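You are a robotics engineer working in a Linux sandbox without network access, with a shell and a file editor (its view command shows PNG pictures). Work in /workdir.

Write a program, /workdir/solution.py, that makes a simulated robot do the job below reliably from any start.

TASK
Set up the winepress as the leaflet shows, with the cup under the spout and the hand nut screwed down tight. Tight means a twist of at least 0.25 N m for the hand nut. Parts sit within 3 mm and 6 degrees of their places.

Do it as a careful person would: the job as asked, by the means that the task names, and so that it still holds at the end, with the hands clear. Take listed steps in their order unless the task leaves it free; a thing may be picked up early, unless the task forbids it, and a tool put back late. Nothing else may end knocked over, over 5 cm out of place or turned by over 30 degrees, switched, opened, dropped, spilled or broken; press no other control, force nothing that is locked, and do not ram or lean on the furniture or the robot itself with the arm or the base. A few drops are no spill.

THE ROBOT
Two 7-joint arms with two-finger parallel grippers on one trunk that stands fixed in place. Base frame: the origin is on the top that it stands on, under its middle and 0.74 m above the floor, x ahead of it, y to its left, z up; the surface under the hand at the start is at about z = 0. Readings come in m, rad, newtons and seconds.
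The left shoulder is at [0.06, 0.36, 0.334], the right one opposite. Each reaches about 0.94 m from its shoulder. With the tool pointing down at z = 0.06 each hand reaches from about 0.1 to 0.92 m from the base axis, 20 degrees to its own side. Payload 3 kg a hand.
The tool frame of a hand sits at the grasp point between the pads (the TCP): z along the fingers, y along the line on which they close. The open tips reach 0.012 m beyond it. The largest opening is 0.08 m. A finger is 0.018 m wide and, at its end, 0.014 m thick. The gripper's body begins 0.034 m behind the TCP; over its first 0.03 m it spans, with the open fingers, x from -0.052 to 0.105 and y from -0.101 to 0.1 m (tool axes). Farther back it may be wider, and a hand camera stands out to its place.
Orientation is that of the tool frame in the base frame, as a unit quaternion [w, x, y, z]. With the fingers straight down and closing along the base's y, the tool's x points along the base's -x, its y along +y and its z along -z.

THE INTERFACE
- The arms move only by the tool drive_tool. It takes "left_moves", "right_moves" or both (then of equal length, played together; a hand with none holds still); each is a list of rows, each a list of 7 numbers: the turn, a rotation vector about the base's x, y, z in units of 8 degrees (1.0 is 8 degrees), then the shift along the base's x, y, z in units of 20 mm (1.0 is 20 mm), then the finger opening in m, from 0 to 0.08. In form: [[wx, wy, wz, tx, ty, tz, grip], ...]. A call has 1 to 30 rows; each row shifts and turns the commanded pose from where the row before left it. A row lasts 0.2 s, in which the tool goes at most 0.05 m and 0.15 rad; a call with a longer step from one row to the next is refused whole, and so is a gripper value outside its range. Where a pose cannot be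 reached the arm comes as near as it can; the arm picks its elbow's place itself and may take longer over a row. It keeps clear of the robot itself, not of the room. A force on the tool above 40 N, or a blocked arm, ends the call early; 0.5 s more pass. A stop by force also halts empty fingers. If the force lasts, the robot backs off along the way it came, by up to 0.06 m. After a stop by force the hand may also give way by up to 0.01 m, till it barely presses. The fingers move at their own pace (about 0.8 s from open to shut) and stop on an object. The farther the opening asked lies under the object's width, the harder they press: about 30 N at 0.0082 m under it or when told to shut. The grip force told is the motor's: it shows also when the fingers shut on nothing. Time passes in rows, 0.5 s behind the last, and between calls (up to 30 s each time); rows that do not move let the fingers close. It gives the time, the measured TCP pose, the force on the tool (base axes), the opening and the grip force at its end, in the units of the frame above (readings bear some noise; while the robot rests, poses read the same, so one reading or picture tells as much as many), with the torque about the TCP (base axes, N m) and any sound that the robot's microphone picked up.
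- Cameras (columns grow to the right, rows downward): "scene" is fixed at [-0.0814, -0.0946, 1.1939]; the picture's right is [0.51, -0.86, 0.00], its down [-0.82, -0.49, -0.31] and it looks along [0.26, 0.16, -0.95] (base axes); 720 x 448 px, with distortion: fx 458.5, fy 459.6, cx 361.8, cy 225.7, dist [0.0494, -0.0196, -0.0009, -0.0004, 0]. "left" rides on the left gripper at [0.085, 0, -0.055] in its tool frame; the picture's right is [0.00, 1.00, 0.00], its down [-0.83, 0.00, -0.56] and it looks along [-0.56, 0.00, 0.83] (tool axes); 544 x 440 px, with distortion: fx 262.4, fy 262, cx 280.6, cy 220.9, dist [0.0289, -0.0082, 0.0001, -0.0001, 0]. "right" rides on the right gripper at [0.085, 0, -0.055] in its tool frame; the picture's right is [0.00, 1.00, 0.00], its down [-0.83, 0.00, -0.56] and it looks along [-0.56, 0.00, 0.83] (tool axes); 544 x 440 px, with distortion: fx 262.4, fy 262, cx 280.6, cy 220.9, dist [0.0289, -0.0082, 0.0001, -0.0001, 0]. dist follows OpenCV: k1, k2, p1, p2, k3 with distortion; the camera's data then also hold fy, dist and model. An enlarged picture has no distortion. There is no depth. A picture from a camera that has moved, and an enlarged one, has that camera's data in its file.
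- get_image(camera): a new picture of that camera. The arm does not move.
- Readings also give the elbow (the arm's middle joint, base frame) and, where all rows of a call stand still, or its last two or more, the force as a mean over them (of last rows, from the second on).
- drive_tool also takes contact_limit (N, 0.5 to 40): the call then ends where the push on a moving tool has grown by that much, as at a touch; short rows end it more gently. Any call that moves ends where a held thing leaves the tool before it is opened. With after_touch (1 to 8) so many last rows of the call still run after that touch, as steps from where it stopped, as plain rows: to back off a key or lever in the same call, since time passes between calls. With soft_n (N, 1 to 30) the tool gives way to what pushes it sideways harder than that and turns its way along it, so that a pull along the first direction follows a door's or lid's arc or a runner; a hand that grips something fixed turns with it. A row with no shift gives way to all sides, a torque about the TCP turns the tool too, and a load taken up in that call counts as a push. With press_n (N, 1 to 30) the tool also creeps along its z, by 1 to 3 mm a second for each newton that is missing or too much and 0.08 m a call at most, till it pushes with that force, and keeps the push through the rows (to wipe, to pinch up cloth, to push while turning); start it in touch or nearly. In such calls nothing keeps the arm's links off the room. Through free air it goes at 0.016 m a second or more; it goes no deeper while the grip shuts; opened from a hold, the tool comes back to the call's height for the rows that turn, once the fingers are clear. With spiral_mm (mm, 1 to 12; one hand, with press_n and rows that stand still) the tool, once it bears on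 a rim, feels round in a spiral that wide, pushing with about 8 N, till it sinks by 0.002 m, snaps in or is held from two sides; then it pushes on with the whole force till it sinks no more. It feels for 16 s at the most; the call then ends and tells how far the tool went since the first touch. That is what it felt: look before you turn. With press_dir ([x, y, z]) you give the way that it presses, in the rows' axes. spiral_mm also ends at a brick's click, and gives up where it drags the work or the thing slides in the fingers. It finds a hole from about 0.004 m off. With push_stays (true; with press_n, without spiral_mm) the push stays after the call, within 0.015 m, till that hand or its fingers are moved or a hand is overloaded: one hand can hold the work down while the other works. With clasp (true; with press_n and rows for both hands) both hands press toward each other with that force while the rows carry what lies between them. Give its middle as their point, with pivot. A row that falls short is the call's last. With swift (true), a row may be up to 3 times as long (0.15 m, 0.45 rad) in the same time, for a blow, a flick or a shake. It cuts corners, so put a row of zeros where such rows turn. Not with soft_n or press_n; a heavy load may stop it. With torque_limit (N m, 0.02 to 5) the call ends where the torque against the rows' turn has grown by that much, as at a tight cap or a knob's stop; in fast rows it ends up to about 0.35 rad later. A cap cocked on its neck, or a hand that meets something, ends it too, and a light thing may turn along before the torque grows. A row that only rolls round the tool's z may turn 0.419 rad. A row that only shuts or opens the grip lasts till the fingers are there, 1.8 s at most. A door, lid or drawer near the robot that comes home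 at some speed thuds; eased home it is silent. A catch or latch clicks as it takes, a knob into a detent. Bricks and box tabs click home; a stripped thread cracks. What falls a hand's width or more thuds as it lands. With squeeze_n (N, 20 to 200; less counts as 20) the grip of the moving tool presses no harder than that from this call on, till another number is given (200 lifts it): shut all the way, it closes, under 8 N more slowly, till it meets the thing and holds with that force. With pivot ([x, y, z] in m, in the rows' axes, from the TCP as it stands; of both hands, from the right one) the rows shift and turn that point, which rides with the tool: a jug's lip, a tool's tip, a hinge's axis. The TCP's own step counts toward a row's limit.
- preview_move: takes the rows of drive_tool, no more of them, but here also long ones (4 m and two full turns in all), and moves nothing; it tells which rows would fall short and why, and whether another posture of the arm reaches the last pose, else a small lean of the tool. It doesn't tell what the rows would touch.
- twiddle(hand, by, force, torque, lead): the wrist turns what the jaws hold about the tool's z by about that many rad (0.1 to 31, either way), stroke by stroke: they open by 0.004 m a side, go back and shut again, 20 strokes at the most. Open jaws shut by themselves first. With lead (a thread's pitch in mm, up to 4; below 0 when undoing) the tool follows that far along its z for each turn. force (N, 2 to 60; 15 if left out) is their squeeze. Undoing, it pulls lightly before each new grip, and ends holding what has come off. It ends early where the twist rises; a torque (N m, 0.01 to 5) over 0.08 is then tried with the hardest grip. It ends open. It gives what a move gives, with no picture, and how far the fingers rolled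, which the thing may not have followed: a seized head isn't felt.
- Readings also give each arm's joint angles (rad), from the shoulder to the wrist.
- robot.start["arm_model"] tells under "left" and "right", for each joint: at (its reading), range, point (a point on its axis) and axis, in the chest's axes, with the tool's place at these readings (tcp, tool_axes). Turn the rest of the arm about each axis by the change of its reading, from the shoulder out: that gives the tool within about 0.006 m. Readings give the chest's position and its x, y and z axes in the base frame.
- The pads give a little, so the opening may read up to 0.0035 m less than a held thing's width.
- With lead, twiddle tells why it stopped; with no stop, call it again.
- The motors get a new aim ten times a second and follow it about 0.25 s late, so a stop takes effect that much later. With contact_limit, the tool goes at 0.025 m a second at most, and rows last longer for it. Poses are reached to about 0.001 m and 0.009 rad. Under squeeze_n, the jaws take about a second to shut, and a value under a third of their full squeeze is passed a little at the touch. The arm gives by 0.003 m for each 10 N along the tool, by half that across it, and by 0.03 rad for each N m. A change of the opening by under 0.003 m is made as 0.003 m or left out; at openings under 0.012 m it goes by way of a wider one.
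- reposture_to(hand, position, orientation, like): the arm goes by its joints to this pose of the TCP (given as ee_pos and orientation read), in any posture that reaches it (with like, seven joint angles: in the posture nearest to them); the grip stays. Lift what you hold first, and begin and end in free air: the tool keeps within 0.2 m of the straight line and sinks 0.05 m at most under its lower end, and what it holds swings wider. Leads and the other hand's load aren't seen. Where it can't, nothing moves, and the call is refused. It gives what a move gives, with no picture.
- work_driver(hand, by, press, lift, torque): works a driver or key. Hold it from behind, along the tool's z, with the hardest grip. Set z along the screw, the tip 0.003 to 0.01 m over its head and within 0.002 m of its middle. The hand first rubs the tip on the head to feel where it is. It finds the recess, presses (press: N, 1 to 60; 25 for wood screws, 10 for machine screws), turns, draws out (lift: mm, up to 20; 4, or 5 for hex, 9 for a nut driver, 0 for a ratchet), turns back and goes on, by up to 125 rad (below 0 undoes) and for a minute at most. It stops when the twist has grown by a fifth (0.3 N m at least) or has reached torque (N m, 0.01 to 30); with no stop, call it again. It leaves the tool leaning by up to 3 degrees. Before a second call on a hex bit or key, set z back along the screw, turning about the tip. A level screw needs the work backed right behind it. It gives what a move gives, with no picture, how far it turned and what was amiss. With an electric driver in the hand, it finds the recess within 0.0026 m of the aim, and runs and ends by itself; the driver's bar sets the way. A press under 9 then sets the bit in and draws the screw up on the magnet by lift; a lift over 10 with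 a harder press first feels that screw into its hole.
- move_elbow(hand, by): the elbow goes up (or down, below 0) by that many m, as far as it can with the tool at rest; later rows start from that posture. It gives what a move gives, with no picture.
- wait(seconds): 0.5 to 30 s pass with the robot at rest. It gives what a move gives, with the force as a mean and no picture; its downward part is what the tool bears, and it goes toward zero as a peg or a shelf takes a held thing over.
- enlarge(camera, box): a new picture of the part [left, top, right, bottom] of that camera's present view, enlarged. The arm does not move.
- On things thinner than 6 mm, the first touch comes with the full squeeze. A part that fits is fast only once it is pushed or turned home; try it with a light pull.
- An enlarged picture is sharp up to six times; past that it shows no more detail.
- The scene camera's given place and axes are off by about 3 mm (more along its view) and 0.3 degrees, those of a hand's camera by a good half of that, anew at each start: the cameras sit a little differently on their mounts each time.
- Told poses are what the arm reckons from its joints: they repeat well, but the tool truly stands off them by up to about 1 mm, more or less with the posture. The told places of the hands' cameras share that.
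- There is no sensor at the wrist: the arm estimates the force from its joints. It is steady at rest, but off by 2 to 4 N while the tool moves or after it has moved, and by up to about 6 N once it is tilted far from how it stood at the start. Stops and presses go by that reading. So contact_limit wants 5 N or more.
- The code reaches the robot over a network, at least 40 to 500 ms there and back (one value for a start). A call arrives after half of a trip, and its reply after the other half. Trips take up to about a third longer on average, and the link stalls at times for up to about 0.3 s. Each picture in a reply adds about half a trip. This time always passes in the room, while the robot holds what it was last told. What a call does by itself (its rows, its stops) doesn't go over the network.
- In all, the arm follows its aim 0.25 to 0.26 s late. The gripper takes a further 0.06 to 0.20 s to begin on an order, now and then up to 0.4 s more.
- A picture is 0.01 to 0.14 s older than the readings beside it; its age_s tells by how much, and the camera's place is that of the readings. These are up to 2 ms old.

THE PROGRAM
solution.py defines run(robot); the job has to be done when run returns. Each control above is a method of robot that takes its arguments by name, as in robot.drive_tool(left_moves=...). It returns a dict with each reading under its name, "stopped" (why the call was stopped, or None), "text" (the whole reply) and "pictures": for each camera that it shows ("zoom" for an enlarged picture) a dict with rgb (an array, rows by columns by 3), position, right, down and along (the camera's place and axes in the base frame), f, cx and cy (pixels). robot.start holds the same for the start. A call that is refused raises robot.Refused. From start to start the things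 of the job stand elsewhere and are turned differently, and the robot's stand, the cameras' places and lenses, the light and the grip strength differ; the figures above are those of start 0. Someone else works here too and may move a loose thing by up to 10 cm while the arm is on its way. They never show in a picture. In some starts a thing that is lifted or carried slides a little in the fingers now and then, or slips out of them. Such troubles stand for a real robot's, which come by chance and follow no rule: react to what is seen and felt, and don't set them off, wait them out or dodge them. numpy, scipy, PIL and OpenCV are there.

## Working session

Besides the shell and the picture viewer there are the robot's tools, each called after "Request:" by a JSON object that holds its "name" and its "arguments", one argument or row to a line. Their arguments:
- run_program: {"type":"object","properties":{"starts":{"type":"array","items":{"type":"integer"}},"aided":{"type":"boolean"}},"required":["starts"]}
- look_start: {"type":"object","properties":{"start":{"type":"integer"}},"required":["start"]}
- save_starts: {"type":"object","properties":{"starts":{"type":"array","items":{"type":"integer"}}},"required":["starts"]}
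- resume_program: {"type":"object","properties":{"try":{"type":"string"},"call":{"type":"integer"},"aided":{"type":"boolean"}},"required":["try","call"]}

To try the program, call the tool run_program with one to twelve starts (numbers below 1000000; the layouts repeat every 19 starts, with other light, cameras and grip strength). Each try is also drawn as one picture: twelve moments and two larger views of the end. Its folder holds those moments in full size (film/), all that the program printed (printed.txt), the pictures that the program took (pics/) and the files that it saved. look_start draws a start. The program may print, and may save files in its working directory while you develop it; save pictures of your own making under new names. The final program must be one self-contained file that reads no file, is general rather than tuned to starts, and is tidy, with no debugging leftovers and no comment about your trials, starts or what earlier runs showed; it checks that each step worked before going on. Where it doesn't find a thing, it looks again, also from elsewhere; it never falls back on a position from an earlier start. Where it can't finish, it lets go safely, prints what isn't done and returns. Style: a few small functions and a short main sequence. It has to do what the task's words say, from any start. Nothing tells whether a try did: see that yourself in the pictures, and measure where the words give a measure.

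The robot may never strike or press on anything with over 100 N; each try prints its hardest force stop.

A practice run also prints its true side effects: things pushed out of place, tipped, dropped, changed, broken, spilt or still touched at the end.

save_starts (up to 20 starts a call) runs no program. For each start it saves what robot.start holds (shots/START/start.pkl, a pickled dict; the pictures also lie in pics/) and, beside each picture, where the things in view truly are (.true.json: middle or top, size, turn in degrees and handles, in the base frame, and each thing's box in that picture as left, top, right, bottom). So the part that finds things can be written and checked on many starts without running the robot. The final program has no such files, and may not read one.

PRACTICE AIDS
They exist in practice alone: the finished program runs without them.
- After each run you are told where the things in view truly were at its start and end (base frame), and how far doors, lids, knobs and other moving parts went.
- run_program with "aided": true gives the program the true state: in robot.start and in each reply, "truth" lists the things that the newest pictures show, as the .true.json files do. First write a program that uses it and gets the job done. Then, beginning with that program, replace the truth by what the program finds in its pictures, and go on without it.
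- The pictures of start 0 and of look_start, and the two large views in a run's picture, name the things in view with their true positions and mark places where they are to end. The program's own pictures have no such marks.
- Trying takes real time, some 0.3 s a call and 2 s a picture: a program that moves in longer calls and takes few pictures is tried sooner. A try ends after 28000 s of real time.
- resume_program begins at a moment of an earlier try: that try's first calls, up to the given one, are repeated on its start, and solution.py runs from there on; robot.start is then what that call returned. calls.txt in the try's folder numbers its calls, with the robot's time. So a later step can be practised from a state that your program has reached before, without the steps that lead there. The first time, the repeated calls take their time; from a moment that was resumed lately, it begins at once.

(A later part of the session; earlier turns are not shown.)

```bash
cd /workdir && ls && wc -l src/*.py && cat mk.sh && cat src/a_geom.py src/b_vis.py
```

```text
dev
mk.sh
my
pics
runs
shots
solution.py
src
src_015
src_019
src_022
src_028
src_029
src_031
start0
  197 src/a_geom.py
  204 src/b_vis.py
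  128 src/c_find.py
  118 src/d_parts.py
  189 src/e_arm.py
   99 src/f_hand.py
  172 src/g_bench.py
  125 src/h_look.py
  374 src/i_work.py
 1606 total
#!/bin/sh
cd /workdir; cat src/[a-z]_*.py > solution.py
[ "$1" = final ] || cat dev/hook.py >> solution.py
python -m pyflakes solution.py 2>/dev/null | head; python -c "import ast;ast.parse(open('/workdir/solution.py').read())"; wc -l solution.py
"""Sets up the winepress: cup, half boards, two layers of blocks, plate, washer and hand nut.

Lengths are in metres, angles in radians, and poses are 4 x 4 matrices in the base frame.
"""
from contextlib import suppress
from dataclasses import dataclass
from functools import cached_property
from itertools import chain, product

import cv2
import numpy as np
from scipy import ndimage
from scipy.linalg import eigh
from scipy.optimize import least_squares
from scipy.sparse.csgraph import shortest_path
from scipy.spatial import ConvexHull, cKDTree
from scipy.spatial.transform import Rotation

MM = 0.001
DEG = np.pi / 180
UP = np.array([0.0, 0.0, 1.0])
HANDS = ("left", "right")


# ---------------------------------------------------------------- poses and shapes

def frame(position=(0, 0, 0), turn=(0, 0, 0)):
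    pose = np.eye(4)
    pose[:3, :3], pose[:3, 3] = Rotation.from_rotvec(turn).as_matrix(), position
    return pose


def flat(x=0.0, y=0.0, z=0.0, yaw=0.0):
    return frame((x, y, z), (0, 0, yaw))


def tool(x, y, z, yaw=0.0, lean=0.0):
    """A hand that points down; its wrist leans toward the yaw's heading, away from its camera."""
    return flat(x, y, z, yaw) @ frame(turn=(0, np.pi + lean, 0))


def shifted(pose, by):
    return frame(by) @ pose


def apply(pose, points):
    return points @ pose[:3, :3].T + pose[:3, 3]


def inverse(pose):
    return np.linalg.inv(pose)


def yaw_of(pose):
    return np.arctan2(pose[1, 0], pose[0, 0])


def turn_between(a, b):
    return Rotation.from_matrix(b[:3, :3] @ a[:3, :3].T).as_rotvec()


def gap(a, b):
    return np.linalg.norm(a[:3, 3] - b[:3, 3])


def unit(vectors):
    return vectors / (np.linalg.norm(vectors, axis=-1, keepdims=True) + 1e-12)


def box(x0, x1, y0, y1, z0, z1):
    """Corners of a box; like the other building blocks it takes millimetres."""
    return np.array(list(product((x0, x1), (y0, y1), (z0, z1)))) * MM


def circle(radius, z, x=0.0, y=0.0, start=0.0, end=2 * np.pi, count=49):
    angle = np.linspace(start, end, count)
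    return np.c_[x + radius * np.cos(angle), y + radius * np.sin(angle), np.full(count, z)] * MM


def disc(radius, z0, z1, **where):
    return np.r_[circle(radius, z0, **where), circle(radius, z1, **where)]


def around(solid, count):
    return [apply(flat(yaw=2 * np.pi * i / count), solid) for i in range(count)]


def mirrored(solid):
    return [solid, solid * (-1, 1, 1)]


def spaced(a, b, step):
    count = max(1, round(np.linalg.norm(b - a) / step))
    return a + (np.arange(count)[:, None] + 0.5) / count * (b - a)


class Shape:
    """A union of convex solids, with points along its edges and along the lines drawn on it.

    rim is the width of the blue band along its upper edge, if it has one.
    """

    def __init__(self, solids, lines=(), step=1.5 * MM, rim=0.0):
        hulls = [ConvexHull(solid) for solid in solids]
        self.planes = [np.unique(hull.equations.round(7), axis=0) for hull in hulls]
        self.solids, self.corners, self.rim = solids, np.concatenate(solids), rim
        self.middle = (self.corners.min(0) + self.corners.max(0)) / 2
        self.radius = np.linalg.norm(self.corners - self.middle, axis=1).max()
        rows = []
        for hull in hulls:
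            for i, k in np.argwhere(hull.neighbors > np.arange(len(hull.neighbors))[:, None]):
                faces = hull.equations[[i, hull.neighbors[i, k]], :3]
                if faces[0] @ faces[1] < 0.9999:
                    a, b = hull.points[np.delete(hull.simplices[i], k)]
                    rows += [(point, unit(b - a), *faces) for point in spaced(a, b, step)]
        rows = np.array(rows)
        point, one, other = rows[:, 0], rows[:, 2], rows[:, 3]
        sides = (one - other, other - one, one + other)
        filled = sum(self.distance(point + 0.3 * MM * unit(side)) < -0.1 * MM for side in sides)
        self.sharp = (one * other).sum(1) < 0.85
        keep = np.where(self.sharp, filled % 2 == 0, filled == 0)
        drawn = [(point, unit(b - a), (0, 0, 0), (0, 0, 0))
                 for line in lines for a, b in zip(line, line[1:]) for point in spaced(a, b, step)]
        self.edges = np.concatenate([rows[keep], np.reshape(drawn, (-1, 4, 3))])
        self.sharp = np.r_[self.sharp[keep], np.ones(len(drawn), bool)]

    @cached_property
    def skin(self):
        """About sixty points spread over the edges."""
        return self.edges[::len(self.edges) // 60 + 1, 0]

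    def distance(self, points):
        """A lower bound of each point's distance from the shape, negative inside."""
        return np.min([(points @ planes[:, :3].T + planes[:, 3]).max(-1) for planes in self.planes], axis=0)

    def hides(self, eye, points, margin=-0.1 * MM):
        """Which points cannot be seen from the eye because the shape is in the way."""
        hidden = np.zeros(len(points), bool)
        for planes in self.planes:
            height = points @ planes[:, :3].T + planes[:, 3] - margin
            slope = (eye - points) @ planes[:, :3].T
            crossing = -height / np.where(np.abs(slope) < 1e-12, 1e-12, slope)
            enters = np.where(slope < 0, crossing, 0).max(1)
            hidden |= np.maximum(enters, 0) < np.minimum(np.where(slope < 0, 1, crossing).min(1), 1)
        return hidden

    def outline(self, eye):
        """Points and directions of the edges that show from the eye."""
        point, along, one, other = self.edges.transpose(1, 0, 2)
        front, back = (((eye - point) * face).sum(1) >= 0 for face in (one, other))
        shows = np.flatnonzero(np.where(self.sharp, front | back, front != back))
        shows = shows[~self.hides(eye, point[shows])]
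        return point[shows], along[shows]


def line(*points):
    return np.array(points) * MM


PRESS = Shape(
    [box(-114.6, 193.3, -104.3, 104.3, 0, 12), disc(99.6, 61.6, 81.2), box(95, 131, -10.8, 10.8, 60, 72),
     disc(77.8, 84.5, 96), disc(66.7, 96, 140), *around(box(68.8, 76.6, -9.9, 9.9, 96, 164.8), 20),
     np.r_[disc(8, 139, 245), circle(6, 247)]],
    [circle(32.2, 12, x=146.4), circle(34, 12, x=146.4), circle(95, 81.2), circle(77.8, 138.6), circle(77.8, 151.2)],
    step=3 * MM)
HALF_BOARD = Shape(
    [disc(66.3, 0, 14, start=0.0377, end=np.pi - 0.0377, count=33),
     np.r_[box(-19, 19, 26.5, 40.5, 14, 25), box(-16, 16, 26.5, 40.5, 25, 30)],
     *mirrored(np.r_[box(41.4, 50, 7.5, 29.5, 14, 14), box(44, 50, 7.5, 29.5, 14, 20)])],
    [circle(9.5, 14, start=0.27, end=np.pi - 0.27, count=13)])
BLOCK = Shape(
    [box(-50, 50, -10, 10, 4, 22),
     *[np.r_[box(*wide, -10, 10, low, low), box(*narrow, -10, 10, high, high)]
       for wide, narrow in (((-19.5, 19.5), (-17.6, 17.6)), ((40.7, 50), (42.5, 50)), ((-40.7, -50), (-42.5, -50)))
       for low, high in ((4, 0), (22, 26))]])
PLATE = Shape([disc(43, 0, 6.5), disc(18, 6.5, 21)], [circle(8.8, 21)])
WASHER = Shape([disc(18, 0, 7)], [circle(10, 7)])
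PEG_REST = Shape([disc(42, 0, 2, count=13), disc(7, 2, 13, count=13)], step=1)
NUT = Shape([disc(24, 8, 24), disc(15, 0, 8),
             *around(np.r_[disc(5.8, 9.7, 22.3, x=22.6, count=17), disc(4.2, 8, 24, x=22.6, count=17)], 6)],
            [circle(8.5, 24), circle(10, 0)])
CUP = Shape([np.concatenate([circle(*ring, count=33)
                             for ring in ((25, 0), (26.8, 0.5), (28, 1.8), (28.5, 3.5), (28.7, 38.8))])], rim=2.4 * MM)
LEAFLET = Shape(
    [np.r_[box(-210, 210, -96, -94, 3, 3), box(-210, 210, 52.4, 54.4, 265, 266)]],
    [line((50, -90.6, 14), (152, -90.6, 14), (152, -57.6, 72.5), (50, -57.6, 72.5), (50, -90.6, 14))], step=6 * MM)
FINGER = Shape([box(-9, 9, 0, 15, -6, 12), np.r_[box(-9, 9, 7, 15, -6, -6), box(-11, 11, 12, 27, -40, -25)]],
               step=5 * MM)
PRESS_BULK = Shape([box(-115, 194, -105, 105, 0, 8.5), disc(101, 12, 82, count=25), box(95, 131, -11, 11, 60, 72),
                    disc(79, 82, 140, count=25), *around(box(68, 77, -21, 21, 140, 165), 12),
                    disc(8, 140, 247, count=13)], step=1)
LEAFLET_BULK = Shape([np.r_[box(-210, 210, -96, 96, 0, 3), box(-210, 210, 52, 56, 265, 266)]], step=1)
WALL = Shape([box(0, 300, -1500, 1500, -100, 1500)], step=1)
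ARM_BASE = Shape([np.r_[disc(80, 0, 60, count=13), circle(60, 140, count=13), box(-110, 65, -108, 108, 0, 30)],
                  disc(60, 140, 390, count=13), box(-50, 50, -125, 125, 275, 385)], step=1)
POLE = Shape([disc(48, 0, 70, count=13), box(-125, 68, -25, 25, 65, 120),
              np.r_[circle(19, 100, x=-5, count=9), circle(19, 1100, x=-205, count=9)]], step=1)


# ---------------------------------------------------------------- pictures

TABLE_TINT = np.array([5.0, 0.06, 0.17])
TABLE_COLOUR = (-0.1, -0.01, 0.01), (0.6, 0.05, 0.05)
WALL_COLOUR = (-0.6, -0.23, 0.07), (0.8, 0.07, 0.15)
POMACE_COLOUR = (-1.2, 0.5, -0.6), (0.6, 0.3, 0.25)


@dataclass(eq=False)
class Thing:
    shape: Shape
    pose: np.ndarray
    score: float = 1.0

    @property
    def middle(self):
        return apply(self.pose, self.shape.middle)

    def distance(self, points):
        return self.shape.distance(apply(inverse(self.pose), points))

    def hides(self, eye, points, margin=0.5 * MM):
        back = inverse(self.pose)
        return self.shape.hides(apply(back, eye), apply(back, points), margin)


def turned(thing, turn, shift=0):
    """The thing's pose after a turn about its middle, and a shift."""
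    return frame(thing.middle + shift, turn) @ frame(-thing.middle) @ thing.pose


def gradient(image, blur):
    """Slopes along the rows and columns, per length of the blur."""
    smooth = cv2.GaussianBlur(image, (0, 0), blur)
    return [cv2.Sobel(smooth, cv2.CV_32F, *way, scale=blur / 8) for way in ((1, 0), (0, 1))]


def camera_pose(data):
    pose = np.eye(4)
    pose[:3] = np.transpose([data[key] for key in ("right", "down", "along", "position")])
    return pose


class Picture:
    """An undistorted picture, the camera's pose, and the things known to block its view."""

    def __init__(self, data, pose, blockers=()):
        self.data, self.pose, self.eye, self.blockers = data, pose, pose[:3, 3], list(blockers)
        self.focus, self.centre = data["f"], np.array([data["cx"], data["cy"]])
        self.rgb = np.asarray(data["rgb"], np.float32)
        self.size = np.array(self.rgb.shape[1::-1])

    def relative_to(self, origin):
        """The same picture, with all places told in that frame."""
        back = inverse(origin)
        return Picture(self.data, back @ self.pose, [Thing(each.shape, back @ each.pose) for each in self.blockers])

    def project(self, points):
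        local = (points - self.eye) @ self.pose[:3, :3]
        return self.centre + self.focus * local[..., :2] / np.maximum(local[..., 2:], 1e-4)

    def covers(self, pixels, border=3):
        return ((pixels >= border) & (pixels < self.size - 1 - border)).all(-1)

    def pixels_per_metre(self, point):
        return self.focus / ((point - self.eye) @ self.pose[:3, 2])

    def shows(self, points, others=()):
        seen = self.covers(self.project(points))
        for thing in [*self.blockers, *others]:
            seen[seen] = ~thing.hides(self.eye, points[seen])
        return seen

    def has_good_view(self, thing, others=(), share=0.95):
        line_of_sight = self.eye - thing.middle
        return (np.linalg.norm(line_of_sight) < 0.8 and unit(line_of_sight)[2] > 0.45
                and self.shows(apply(thing.pose, thing.shape.corners) + 2 * MM * UP, others).mean() >= share)

    def edges_of(self, thing, others=()):
        """The thing's edge points in view (in its own frame), and their normals in the picture."""
        local, along = thing.shape.outline(apply(inverse(thing.pose), self.eye))
        points = apply(thing.pose, local)
        run = self.project(apply(thing.pose, local + 0.1 * MM * along)) - self.project(points)
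        seen = self.shows(points, others)
        return local[seen], unit(run[seen])[:, ::-1] * (1, -1)

    def slopes(self, thing, grain=0.0):
        """The colours' slopes along the rows and columns, fit for finding the thing to within the grain.

        A blue rim is made to count as one edge, along its middle.
        """
        scale = np.clip(self.pixels_per_metre(thing.middle), 0, 12 / MM)
        blur, rim = max(1.0, 0.6 * grain * scale), thing.shape.rim * scale
        colours = np.sqrt(self.rgb + 10)
        if not rim:
            return gradient(colours, blur)
        blue = cv2.GaussianBlur(colours[..., 2] - colours[..., 0], (0, 0), max(0.5, rim / 8))
        band = cv2.morphologyEx(blue, cv2.MORPH_TOPHAT, np.ones((2 * int(rim) + 3,) * 2))
        blur = 0.7 * max(blur, rim / 3)
        bends = gradient(np.dstack(gradient(band, blur)), blur)
        crest = bends[0][..., :1] + bends[1][..., 1:] < 0
        beside = cv2.dilate(cv2.GaussianBlur(band, (0, 0), blur), np.ones((2 * int(3 * blur) + 1,) * 2)) < 0.4
        return [np.dstack([24 * bend * crest, slope * beside[..., None]])
                for bend, slope in zip(bends, gradient(colours, blur))]

    def mask(self, things):
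        mask = np.zeros(self.rgb.shape[:2], np.uint8)
        for thing in things:
            for solid in thing.shape.solids:
                points = apply(thing.pose, solid)
                points = points[(points - self.eye) @ self.pose[:3, 2] > 0.01]
                if len(points) > 2:
                    cv2.fillConvexPoly(mask, cv2.convexHull(self.project(points).round().astype(np.int32)), 1)
        return mask

    @cached_property
    def tints(self):
        """Brightness, red over green and green over blue, each against the table's own."""
        red, green, blue = np.log(cv2.GaussianBlur(self.rgb, (0, 0), 0.7) + 3).transpose(2, 0, 1)
        tints = np.dstack([green, red - green, green - blue])
        beige = (np.abs(tints - TABLE_TINT) < (0.7, 0.09, 0.1)).all(-1)
        return tints - (np.median(tints[beige], axis=0) if beige.mean() > 0.03 else TABLE_TINT)

    def likeness(self, colour):
        usual, spread = colour
        return np.exp(-0.5 * (np.square((self.tints - usual) / spread).sum(-1) / 2) ** 2).astype(np.float32)


def sample(image, pixels):
    pixels = pixels.astype(np.float32)
    return cv2.remap(image, pixels[..., 0], pixels[..., 1], cv2.INTER_LINEAR, borderMode=cv2.BORDER_REPLICATE)


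def edge_strength(slopes, pixels, normals):
    """How clearly an edge runs through the pixels, square to the normals; from 0 to 1."""
    sx, sy = (sample(slope, pixels) for slope in slopes)
    nx, ny = normals[:, None, :1], normals[:, None, 1:]
    across, aslant = (np.linalg.norm(part, axis=-1) for part in (sx * nx + sy * ny, sx * ny - sy * nx))
    strength = np.maximum(across - aslant, 0)
    return strength / (strength + 0.25)


def search(picture, thing, reach, yaws=(0,), others=(), grain=1.5 * MM):
    """The level shift and turn of the thing at which its edges meet the picture's best."""
    slopes = picture.slopes(thing, grain)
    steps = np.arange(-round(reach / grain), round(reach / grain) + 1) * grain
    shifts = np.array([(x, y, 0) for x, y in product(steps, steps) if np.hypot(x, y) <= reach + grain / 2])
    best = Thing(thing.shape, thing.pose, 0.0)
    for yaw in yaws:
        pose = turned(thing, yaw * UP)
        local, normals = picture.edges_of(Thing(thing.shape, pose), others)
        if len(local) < 20:
            continue
        thin = slice(None, None, len(local) // 250 + 1)
        pixels = picture.project(apply(pose, local[thin])[:, None] + shifts)
        scores = (edge_strength(slopes, pixels, normals[thin]) * picture.covers(pixels)).mean(0)
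        if scores.max() > best.score:
            best = Thing(thing.shape, shifted(pose, shifts[scores.argmax()]), scores.max())
    return best


def nearest_edges(slopes, pixels, normals, spread):
    """For each point, the distance along its normal to a near and clear edge, and how clear that is."""
    steps = np.arange(-np.ceil(2.5 * spread), np.ceil(2.5 * spread) + 1)
    profile = edge_strength(slopes, pixels[:, None] + steps[:, None] * normals[:, None], normals)
    before, peak, after = profile[:, :-2], profile[:, 1:-1], profile[:, 2:]
    merit = peak * ((peak >= before) & (peak > after)) * np.exp(-0.5 * (steps[1:-1] / spread) ** 2)
    at = np.arange(len(pixels)), merit.argmax(1)
    fraction = 0.5 * (before - after)[at] / np.minimum((before + after - 2 * peak)[at], -1e-6)
    return steps[1:-1][at[1]] + np.clip(fraction, -0.5, 0.5), peak[at] * (merit[at] > 0)


def fit(picture, thing, slack, others=(), reach=2 * MM):
    """Refines a pose on the picture's edges.

    slack tells how far it may well be off: along the base's x, y, z, then about them.
    The score is the share of the thing's edges that the picture bears out; less if those all run one way.
    """
    slopes, scale = picture.slopes(thing), picture.pixels_per_metre(thing.middle)
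    change, stiffness, pose = np.zeros(6), np.diag(1 / np.square(slack)), thing.pose
    fine = max(1.5, thing.shape.rim * scale / 2)
    for i, spread in enumerate(np.geomspace(np.clip(reach * scale, 2, 30), fine, 8).tolist() + [fine] * 2):
        if i % 4 == 0:
            local, normals = picture.edges_of(Thing(thing.shape, pose), others)
            if len(local) < 20:
                return Thing(thing.shape, pose, 0.0)
        points = apply(pose, local)
        pixels = picture.project(points)
        miss, clear = nearest_edges(slopes, pixels, normals, spread)
        pull = np.stack([((picture.project(points + 1e-5 * axis) - pixels) * normals).sum(1) / 1e-5
                         for axis in np.eye(3)], axis=1)
        effect = np.c_[pull, np.cross(points - apply(pose, thing.shape.middle), pull)]
        step = np.zeros(6)
        for _ in range(4):
            weight = (clear / spread / (1 + ((miss - effect @ step) / (0.6 * spread)) ** 2)) ** 2 * 200 / len(miss)
            step = np.linalg.solve(effect.T * weight @ effect + stiffness,
                                   effect.T @ (weight * miss) - stiffness @ change)
        change += step
        pose = turned(thing, change[3:], change[:3])
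    met = (np.abs(miss) < max(fine, 0.35 * MM * scale)) & (clear > 0.25)
    weakest = eigh(normals.T * met @ normals, normals.T @ normals + 1e-6 * np.eye(2), eigvals_only=True)[0]
    return Thing(thing.shape, pose, min(met.mean(), weakest + 0.3))
```

```bash
cd /workdir && cat src/c_find.py src/d_parts.py
```

```text
# ---------------------------------------------------------------- finding things

STANDING = [30 * MM, 30 * MM, 0.3 * MM, 0.1 * DEG, 0.1 * DEG, 20 * DEG]
RAISED = [30 * MM, 30 * MM, 10 * MM, 0.1 * DEG, 0.1 * DEG, 20 * DEG]
LEANING = [30 * MM, 30 * MM, 10 * MM, 15 * DEG, 15 * DEG, 20 * DEG]
TILTS = [(0, 0, 0), *unit(circle(1, 0, count=7)[1:]) * 18 * DEG]
GRID = np.stack(np.meshgrid(np.arange(-0.2, 1.1, 0.004), np.arange(-0.9, 0.9, 0.004), indexing="ij"), -1)


def from_above(picture, image, z):
    """The image's values on GRID at that height; zero where the picture does not reach."""
    pixels = picture.project(np.dstack([GRID, np.full(GRID.shape[:2], z)]))
    return sample(image, pixels) * picture.covers(pixels)


def peaks(values, width, least):
    """The places on GRID where the smoothed values peak, the highest first."""
    smooth = cv2.GaussianBlur(values.astype(np.float32), (0, 0), width / 0.004)
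    found = (smooth > least) & (smooth == ndimage.maximum_filter(smooth, 11))
    return GRID[found][np.argsort(-smooth[found])]


def find_wall(pictures):
    """A frame on the table's far edge, where the green wall begins, with x into the wall."""
    green, border, rise = [], [], []
    for picture in pictures:
        wall = cv2.GaussianBlur(from_above(picture, picture.likeness(WALL_COLOUR), 0), (0, 0), 1.5)
        table = ndimage.binary_dilation(from_above(picture, picture.likeness(TABLE_COLOUR), 0) > 0.2, iterations=5)
        slope = np.dstack(np.gradient(wall))
        steep = table & (np.linalg.norm(slope, axis=-1) > 0.03)
        green.append(GRID[wall > 0.6]), border.append(GRID[steep]), rise.append(slope[steep])
    green, border, rise = (np.concatenate(each) for each in (green, border, rise))
    bounds, best = np.arange(0.3, 1.3, 0.004), (15, None)
    for yaw in np.arange(-80, 80, 0.5) * DEG:
        way = np.array([np.cos(yaw), np.sin(yaw)])
        edge = np.histogram(border @ way, bounds, weights=(rise @ way) * (unit(rise) @ way > 0.9))[0]
        merit = np.convolve(edge, (1, 2, 1), "same") - 0.01 * np.searchsorted(np.sort(green @ way), bounds[1:] - 0.02)
        if merit.max() > best[0]:
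            best = merit.max(), flat(yaw=yaw) @ flat(x=bounds[merit.argmax()])
    return best[1]


def find_press(picture):
    for spot in peaks(from_above(picture, picture.likeness(POMACE_COLOUR), 0.14), 0.04, 0.25)[:1]:
        basket = search(picture, Thing(PRESS, flat(*spot)), 0.04, np.arange(0, 18, 3) * DEG, grain=3 * MM)
        basket = fit(picture, basket, STANDING, reach=3 * MM)
        return clearest(fit(picture, Thing(PRESS, basket.pose @ flat(yaw=stave * 18 * DEG)), STANDING)
                        for stave in range(20))
    return Thing(PRESS, flat(), 0.0)


def find_leaflet(picture, wall, others):
    """It stands along the wall. The score counts edges out of view as missing."""
    best = Thing(LEAFLET, flat(), 0.0)
    for along in np.arange(-1.1, 1.1, 0.08):
        guess = Thing(LEAFLET, wall @ flat(-0.14, along, 0, -90 * DEG))
        if len(picture.edges_of(guess, others)[0]) > 60:
            found = fit(picture, search(picture, guess, 0.06, np.arange(-9, 10, 3) * DEG, others, 6 * MM),
                        STANDING, others, 6 * MM)
            found.score *= len(picture.edges_of(found, others)[0]) / len(LEAFLET.outline(np.array([0, -1, 1]))[0])
            best = clearest([best, found])
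    return Thing(LEAFLET_BULK, best.pose, best.score)


def clearest(things):
    return max(things, key=lambda thing: thing.score)


def refit(picture, thing, reach, swing=0.0, others=()):
    """Finds a standing thing again, within that reach and swing of where it is thought to be."""
    yaws = np.linspace(-swing, swing, 2 * round(swing / (5 * DEG)) + 1)
    return fit(picture, search(picture, thing, reach, yaws, others, max(1.5 * MM, reach / 10)), STANDING, others)


def lowest(thing):
    return apply(thing.pose, thing.shape.corners)[:, 2].min()


def held_above(picture, thing, floor):
    """The thing, drawn along the line of sight as far as it reaches below the floor; no score if it is far off that."""
    sight, low = picture.eye - thing.middle, lowest(thing) - floor
    pose = shifted(thing.pose, sight * max(0, -low) / sight[2])
    return Thing(thing.shape, pose, thing.score * (-8 * MM < low < 0.02))


def by_its_rim(picture, cup):
    """The cup's outline is the same from both ends; the blue rim tells which end faces the camera.

    The ring printed on the press has much the same outline, but bare wood inside.
    """
    band = np.array([circle(*ring) for ring in product(np.arange(27, 30.5, 0.5), (37.6, 38.8, 40))])
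    near, far = sorted((cup.pose, cup.pose @ frame(2 * CUP.middle, (np.pi, 0, 0))),
                       key=lambda pose: np.linalg.norm(apply(pose, band).mean((0, 1)) - picture.eye))
    blue = sample(picture.tints[..., 1:].sum(-1), picture.project(apply(near, band))).min(0) < -0.3
    wooden = sample(picture.tints[..., 1], picture.project(apply(near, band * (0.6, 0.6, 1)))) > 0.2
    return Thing(CUP, near if blue.mean() > 0.3 else far, cup.score * (wooden.mean() < 0.35))


def locate(picture, guesses, reach, swing, others):
    """The best refit of the guesses, for a part that may also lie on top of something or lean on it."""
    level = [refit(picture, guess, reach, swing, others) for guess in guesses]
    found, floor = clearest(level), max(0, lowest(guesses[0]) - 5 * MM)
    for (slack, tilt), part in product([(RAISED, (0, 0, 0)), *((LEANING, tilt) for tilt in TILTS)], level):
        if found.score < 0.85:
            guess = held_above(picture, Thing(part.shape, turned(part, tilt)), floor)
            freer = held_above(picture, fit(picture, guess, slack, others, 5 * MM), floor)
            if freer.score > max(found.score + 0.08, 0.7):
                found = freer
    return by_its_rim(picture, found) if found.shape is CUP else found


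def tinted_spots(picture, kind, known):
    """The spots on the open table that have the kind's colour."""
    table = cv2.erode((picture.likeness(TABLE_COLOUR) > 0.5).astype(np.uint8), np.ones((7, 7)))
    if table.any():
        cv2.fillConvexPoly(table, cv2.convexHull(cv2.findNonZero(table)), 1)
    free = table > cv2.dilate(picture.mask([*picture.blockers, *known]), np.ones((5, 5)))
    return peaks(from_above(picture, picture.likeness(kind.colour) * free, 0.015), 0.3 * kind.shape.radius, 0.15)[:8]


def candidates(picture, kind, known, spot, reach):
    """A pose for each way in which a part of that kind may be resting within reach of the spot."""
    found = [fit(picture, search(picture, guess, reach, stance.yaws, known, 2.5 * MM), STANDING, known, 3 * MM)
             for stance in kind.stances
             if picture.has_good_view(guess := Thing(kind.shape, flat(*spot) @ stance.pose), known, 0.5)]
    return [guess for guess in found if guess.score > 0.45]


# ---------------------------------------------------------------- the parts and their seats

@dataclass(eq=False)
class Grasp:
    """The hand's pose in a part's frame, the part's width between the pads, and the opening to come in with."""
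    pose: np.ndarray
    width: float
    gape: float


def pinch(width, sole, x=0, y=0, yaw=0, spare=24, *, lean=0):
    """A grasp in mm and degrees: the pads' middle over x, y, and the lowest edge of the finger tips at sole."""
    height = sole + 7 * np.cos(lean * DEG) + 9 * abs(np.sin(lean * DEG))
    pose = tool(x * MM, y * MM, height * MM, yaw * DEG, lean * DEG) @ frame((0, 0, -5 * MM))
    return Grasp(pose, width * MM, min(width + spare, 80) * MM)


def resting(shape, turn=(0, 0, 0)):
    """The pose of a shape that is turned like this and rests on the table, its middle over the origin."""
    pose = frame(turn=turn) @ frame(-shape.middle)
    return shifted(pose, -lowest(Thing(shape, pose)) * UP)


class Stance:
    """A way for a part to rest on the table.

    turns: in how many turns about the vertical it looks the same (0: in any).
    pinches: how to take it, told from the table under its middle; each is tried at all the leans.
    tips: the leans from which it can be tipped over by a quarter turn.
    askew: pinches that will do only for dragging it.
    """

    def __init__(self, shape, turns, pinches, leans=(0, 22, 10, 33, 45, 60, -12, -25), turn=(0, 0, 0),
                 tips=(), askew=()):
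        self.pose, self.turns = resting(shape, np.multiply(turn, DEG)), turns
        self.yaws = np.arange(0, 360 / turns, 8) * DEG if turns else [0]
        self.grasps, self.tips, self.drags = (
            [pinch(*each, lean=lean) for lean in angles for each in holds]
            for holds, angles in ((pinches, leans), (pinches, tips), (askew, (0, 25, 50))))
        for grasp in self.grasps + self.tips + self.drags:
            grasp.pose = inverse(self.pose) @ grasp.pose


@dataclass(eq=False)
class Kind:
    """A kind of loose part. Its first stance is upright; each other one is tipped into the one before."""
    name: str
    shape: Shape
    count: int
    colour: tuple
    stances: list
    squeeze: float = 200

    def stance_of(self, pose):
        return max(self.stances, key=lambda stance: stance.pose[2, :3] @ pose[2, :3])

    def same_poses(self, pose):
        stance = self.stance_of(pose)
        count = stance.turns or 18
        return [pose @ inverse(stance.pose) @ flat(yaw=2 * np.pi * i / count) @ stance.pose for i in range(count)]


ASKEW = [(42, sole, x, 0, yaw) for sole in (7, 16) for x in (-25, 25) for yaw in (-45, 45)]
PLATES = Kind("pressure plate", PLATE, 1, ((-1.3, -0.02, -0.1), (0.35, 0.05, 0.06)), [Stance(PLATE, 0, [(36, 8.5)])])
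NUTS = Kind("hand nut", NUT, 1, ((-0.75, 0.68, -0.02), (0.5, 0.2, 0.1)),
            [Stance(NUT, 6, [(50, 5)]), Stance(NUT, 1, [(57, 14, 0, -4, -90)], turn=(90, 0, 0), tips=(55, 62)),
             Stance(NUT, 6, [(57, 6, 0, 0, -90)], turn=(180, 0, 0), tips=(50, 53))])
HALF_BOARDS = Kind("half board", HALF_BOARD, 2, ((-0.2, 0.22, 0.28), (0.22, 0.05, 0.08)),
                   [Stance(HALF_BOARD, 1, [(width, 15.5, 0, -0.9, yaw + back, spare) for back in (0, 180)
                                           for width, yaw, spare in ((14, 0, 24), (38, 90, 13))])])
BLOCKS = Kind("block", BLOCK, 4, ((-0.7, 0.28, 0.2), (0.35, 0.09, 0.14)),
              [Stance(BLOCK, 2, [(20, 7, x) for x in (0, -35, 35)], askew=ASKEW),
               Stance(BLOCK, 2, [(20, 76, -5)], turn=(0, -90, 0), tips=(-45, -55, -35)),
               Stance(BLOCK, 2, [(26, 2, x) for x in (44, 11, -11)], turn=(90, 0, 0), tips=(45, 55), askew=ASKEW)])
WASHERS = Kind("washer", WASHER, 1, ((-0.2, 0.17, 0.56), (0.4, 0.08, 0.13)),
               [Stance(WASHER, 0, [(36, 1)], (0, 22, 10, 33, 45))])
CUPS = Kind("cup", CUP, 1, ((-0.4, -0.02, -0.09), (0.4, 0.035, 0.045)),
            [Stance(CUP, 0, [(58, 15)]), Stance(CUP, 1, [(58, 18, 3)], turn=(0, 90, 0), tips=(55, 62)),
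             Stance(CUP, 0, [(58, 18)], turn=(0, 180, 0), tips=(55, 62))], squeeze=20)
KINDS = {kind.shape: kind for kind in (PLATES, NUTS, HALF_BOARDS, BLOCKS, WASHERS, CUPS)}


@dataclass(eq=False)
class Step:
    """A step of the leaflet.

    seats: where the parts go, in the press's frame (x from the spindle toward the spout).
    grasps: those that leave the hand room at the seat.
    way: offsets from the seat through which the part comes in; it is aligned at the last one.
    play: by how much the fingers open to let go.
    """
    name: str
    kind: Kind
    seats: list
    grasps: list
    way: list
    play: float = 12 * MM


STEPS = [
    Step("cup under the spout", CUPS, [flat(0.1464, 0, 0.012)], [pinch(58, 15, lean=lean) for lean in (22, 33, 45)],
         [(0.03, 0, 0.075), (0.025, 0, 0.004), (0, 0, 0.004)]),
    Step("half boards", HALF_BOARDS, [flat(yaw=yaw) @ flat(y=0.5 * MM, z=0.14) for yaw in (0, np.pi)],
         [pinch(14, 15.2, 12, 33.5, lean=30), pinch(14, 15.2, -12, 33.5, 180, lean=30)],
         [(0, 0.02, 0.125), (0, 0.02, 0.034), (0, 0.0003, 0.032)], 4 * MM),
    Step("lower blocks", BLOCKS, [flat(0.03, 0, 0.154, np.pi / 2), flat(-0.03, 0, 0.154, np.pi / 2)],
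         [pinch(20, 17.3, 42), pinch(20, 14, 44, lean=20), pinch(20, 13, 46, lean=40)],
         [(0, 0, 0.115), (0, 0, 0.024)], 6 * MM),
    Step("upper blocks", BLOCKS, [flat(0, 0.03, 0.172), flat(0, -0.03, 0.172)],
         [pinch(20, 11, 40), pinch(20, 11, 32, lean=20), pinch(20, 11, 25, lean=45)],
         [(0, 0, 0.097), (0, 0, 0.015)], 6 * MM),
    Step("pressure plate", PLATES, [flat(z=0.198)], PLATES.stances[0].grasps[:2], [(0, 0, 0.087), (0, 0, 0.055)]),
    Step("washer", WASHERS, [flat(z=0.219)], WASHERS.stances[0].grasps[:1], [(0, 0, 0.066), (0, 0, 0.034)]),
    Step("hand nut", NUTS, [flat(z=0.238)], NUTS.stances[0].grasps[:2], [(0, 0, 0.05), (0, 0, 0.015)]),
]
NUT_DOWN = flat(z=0.226)
```

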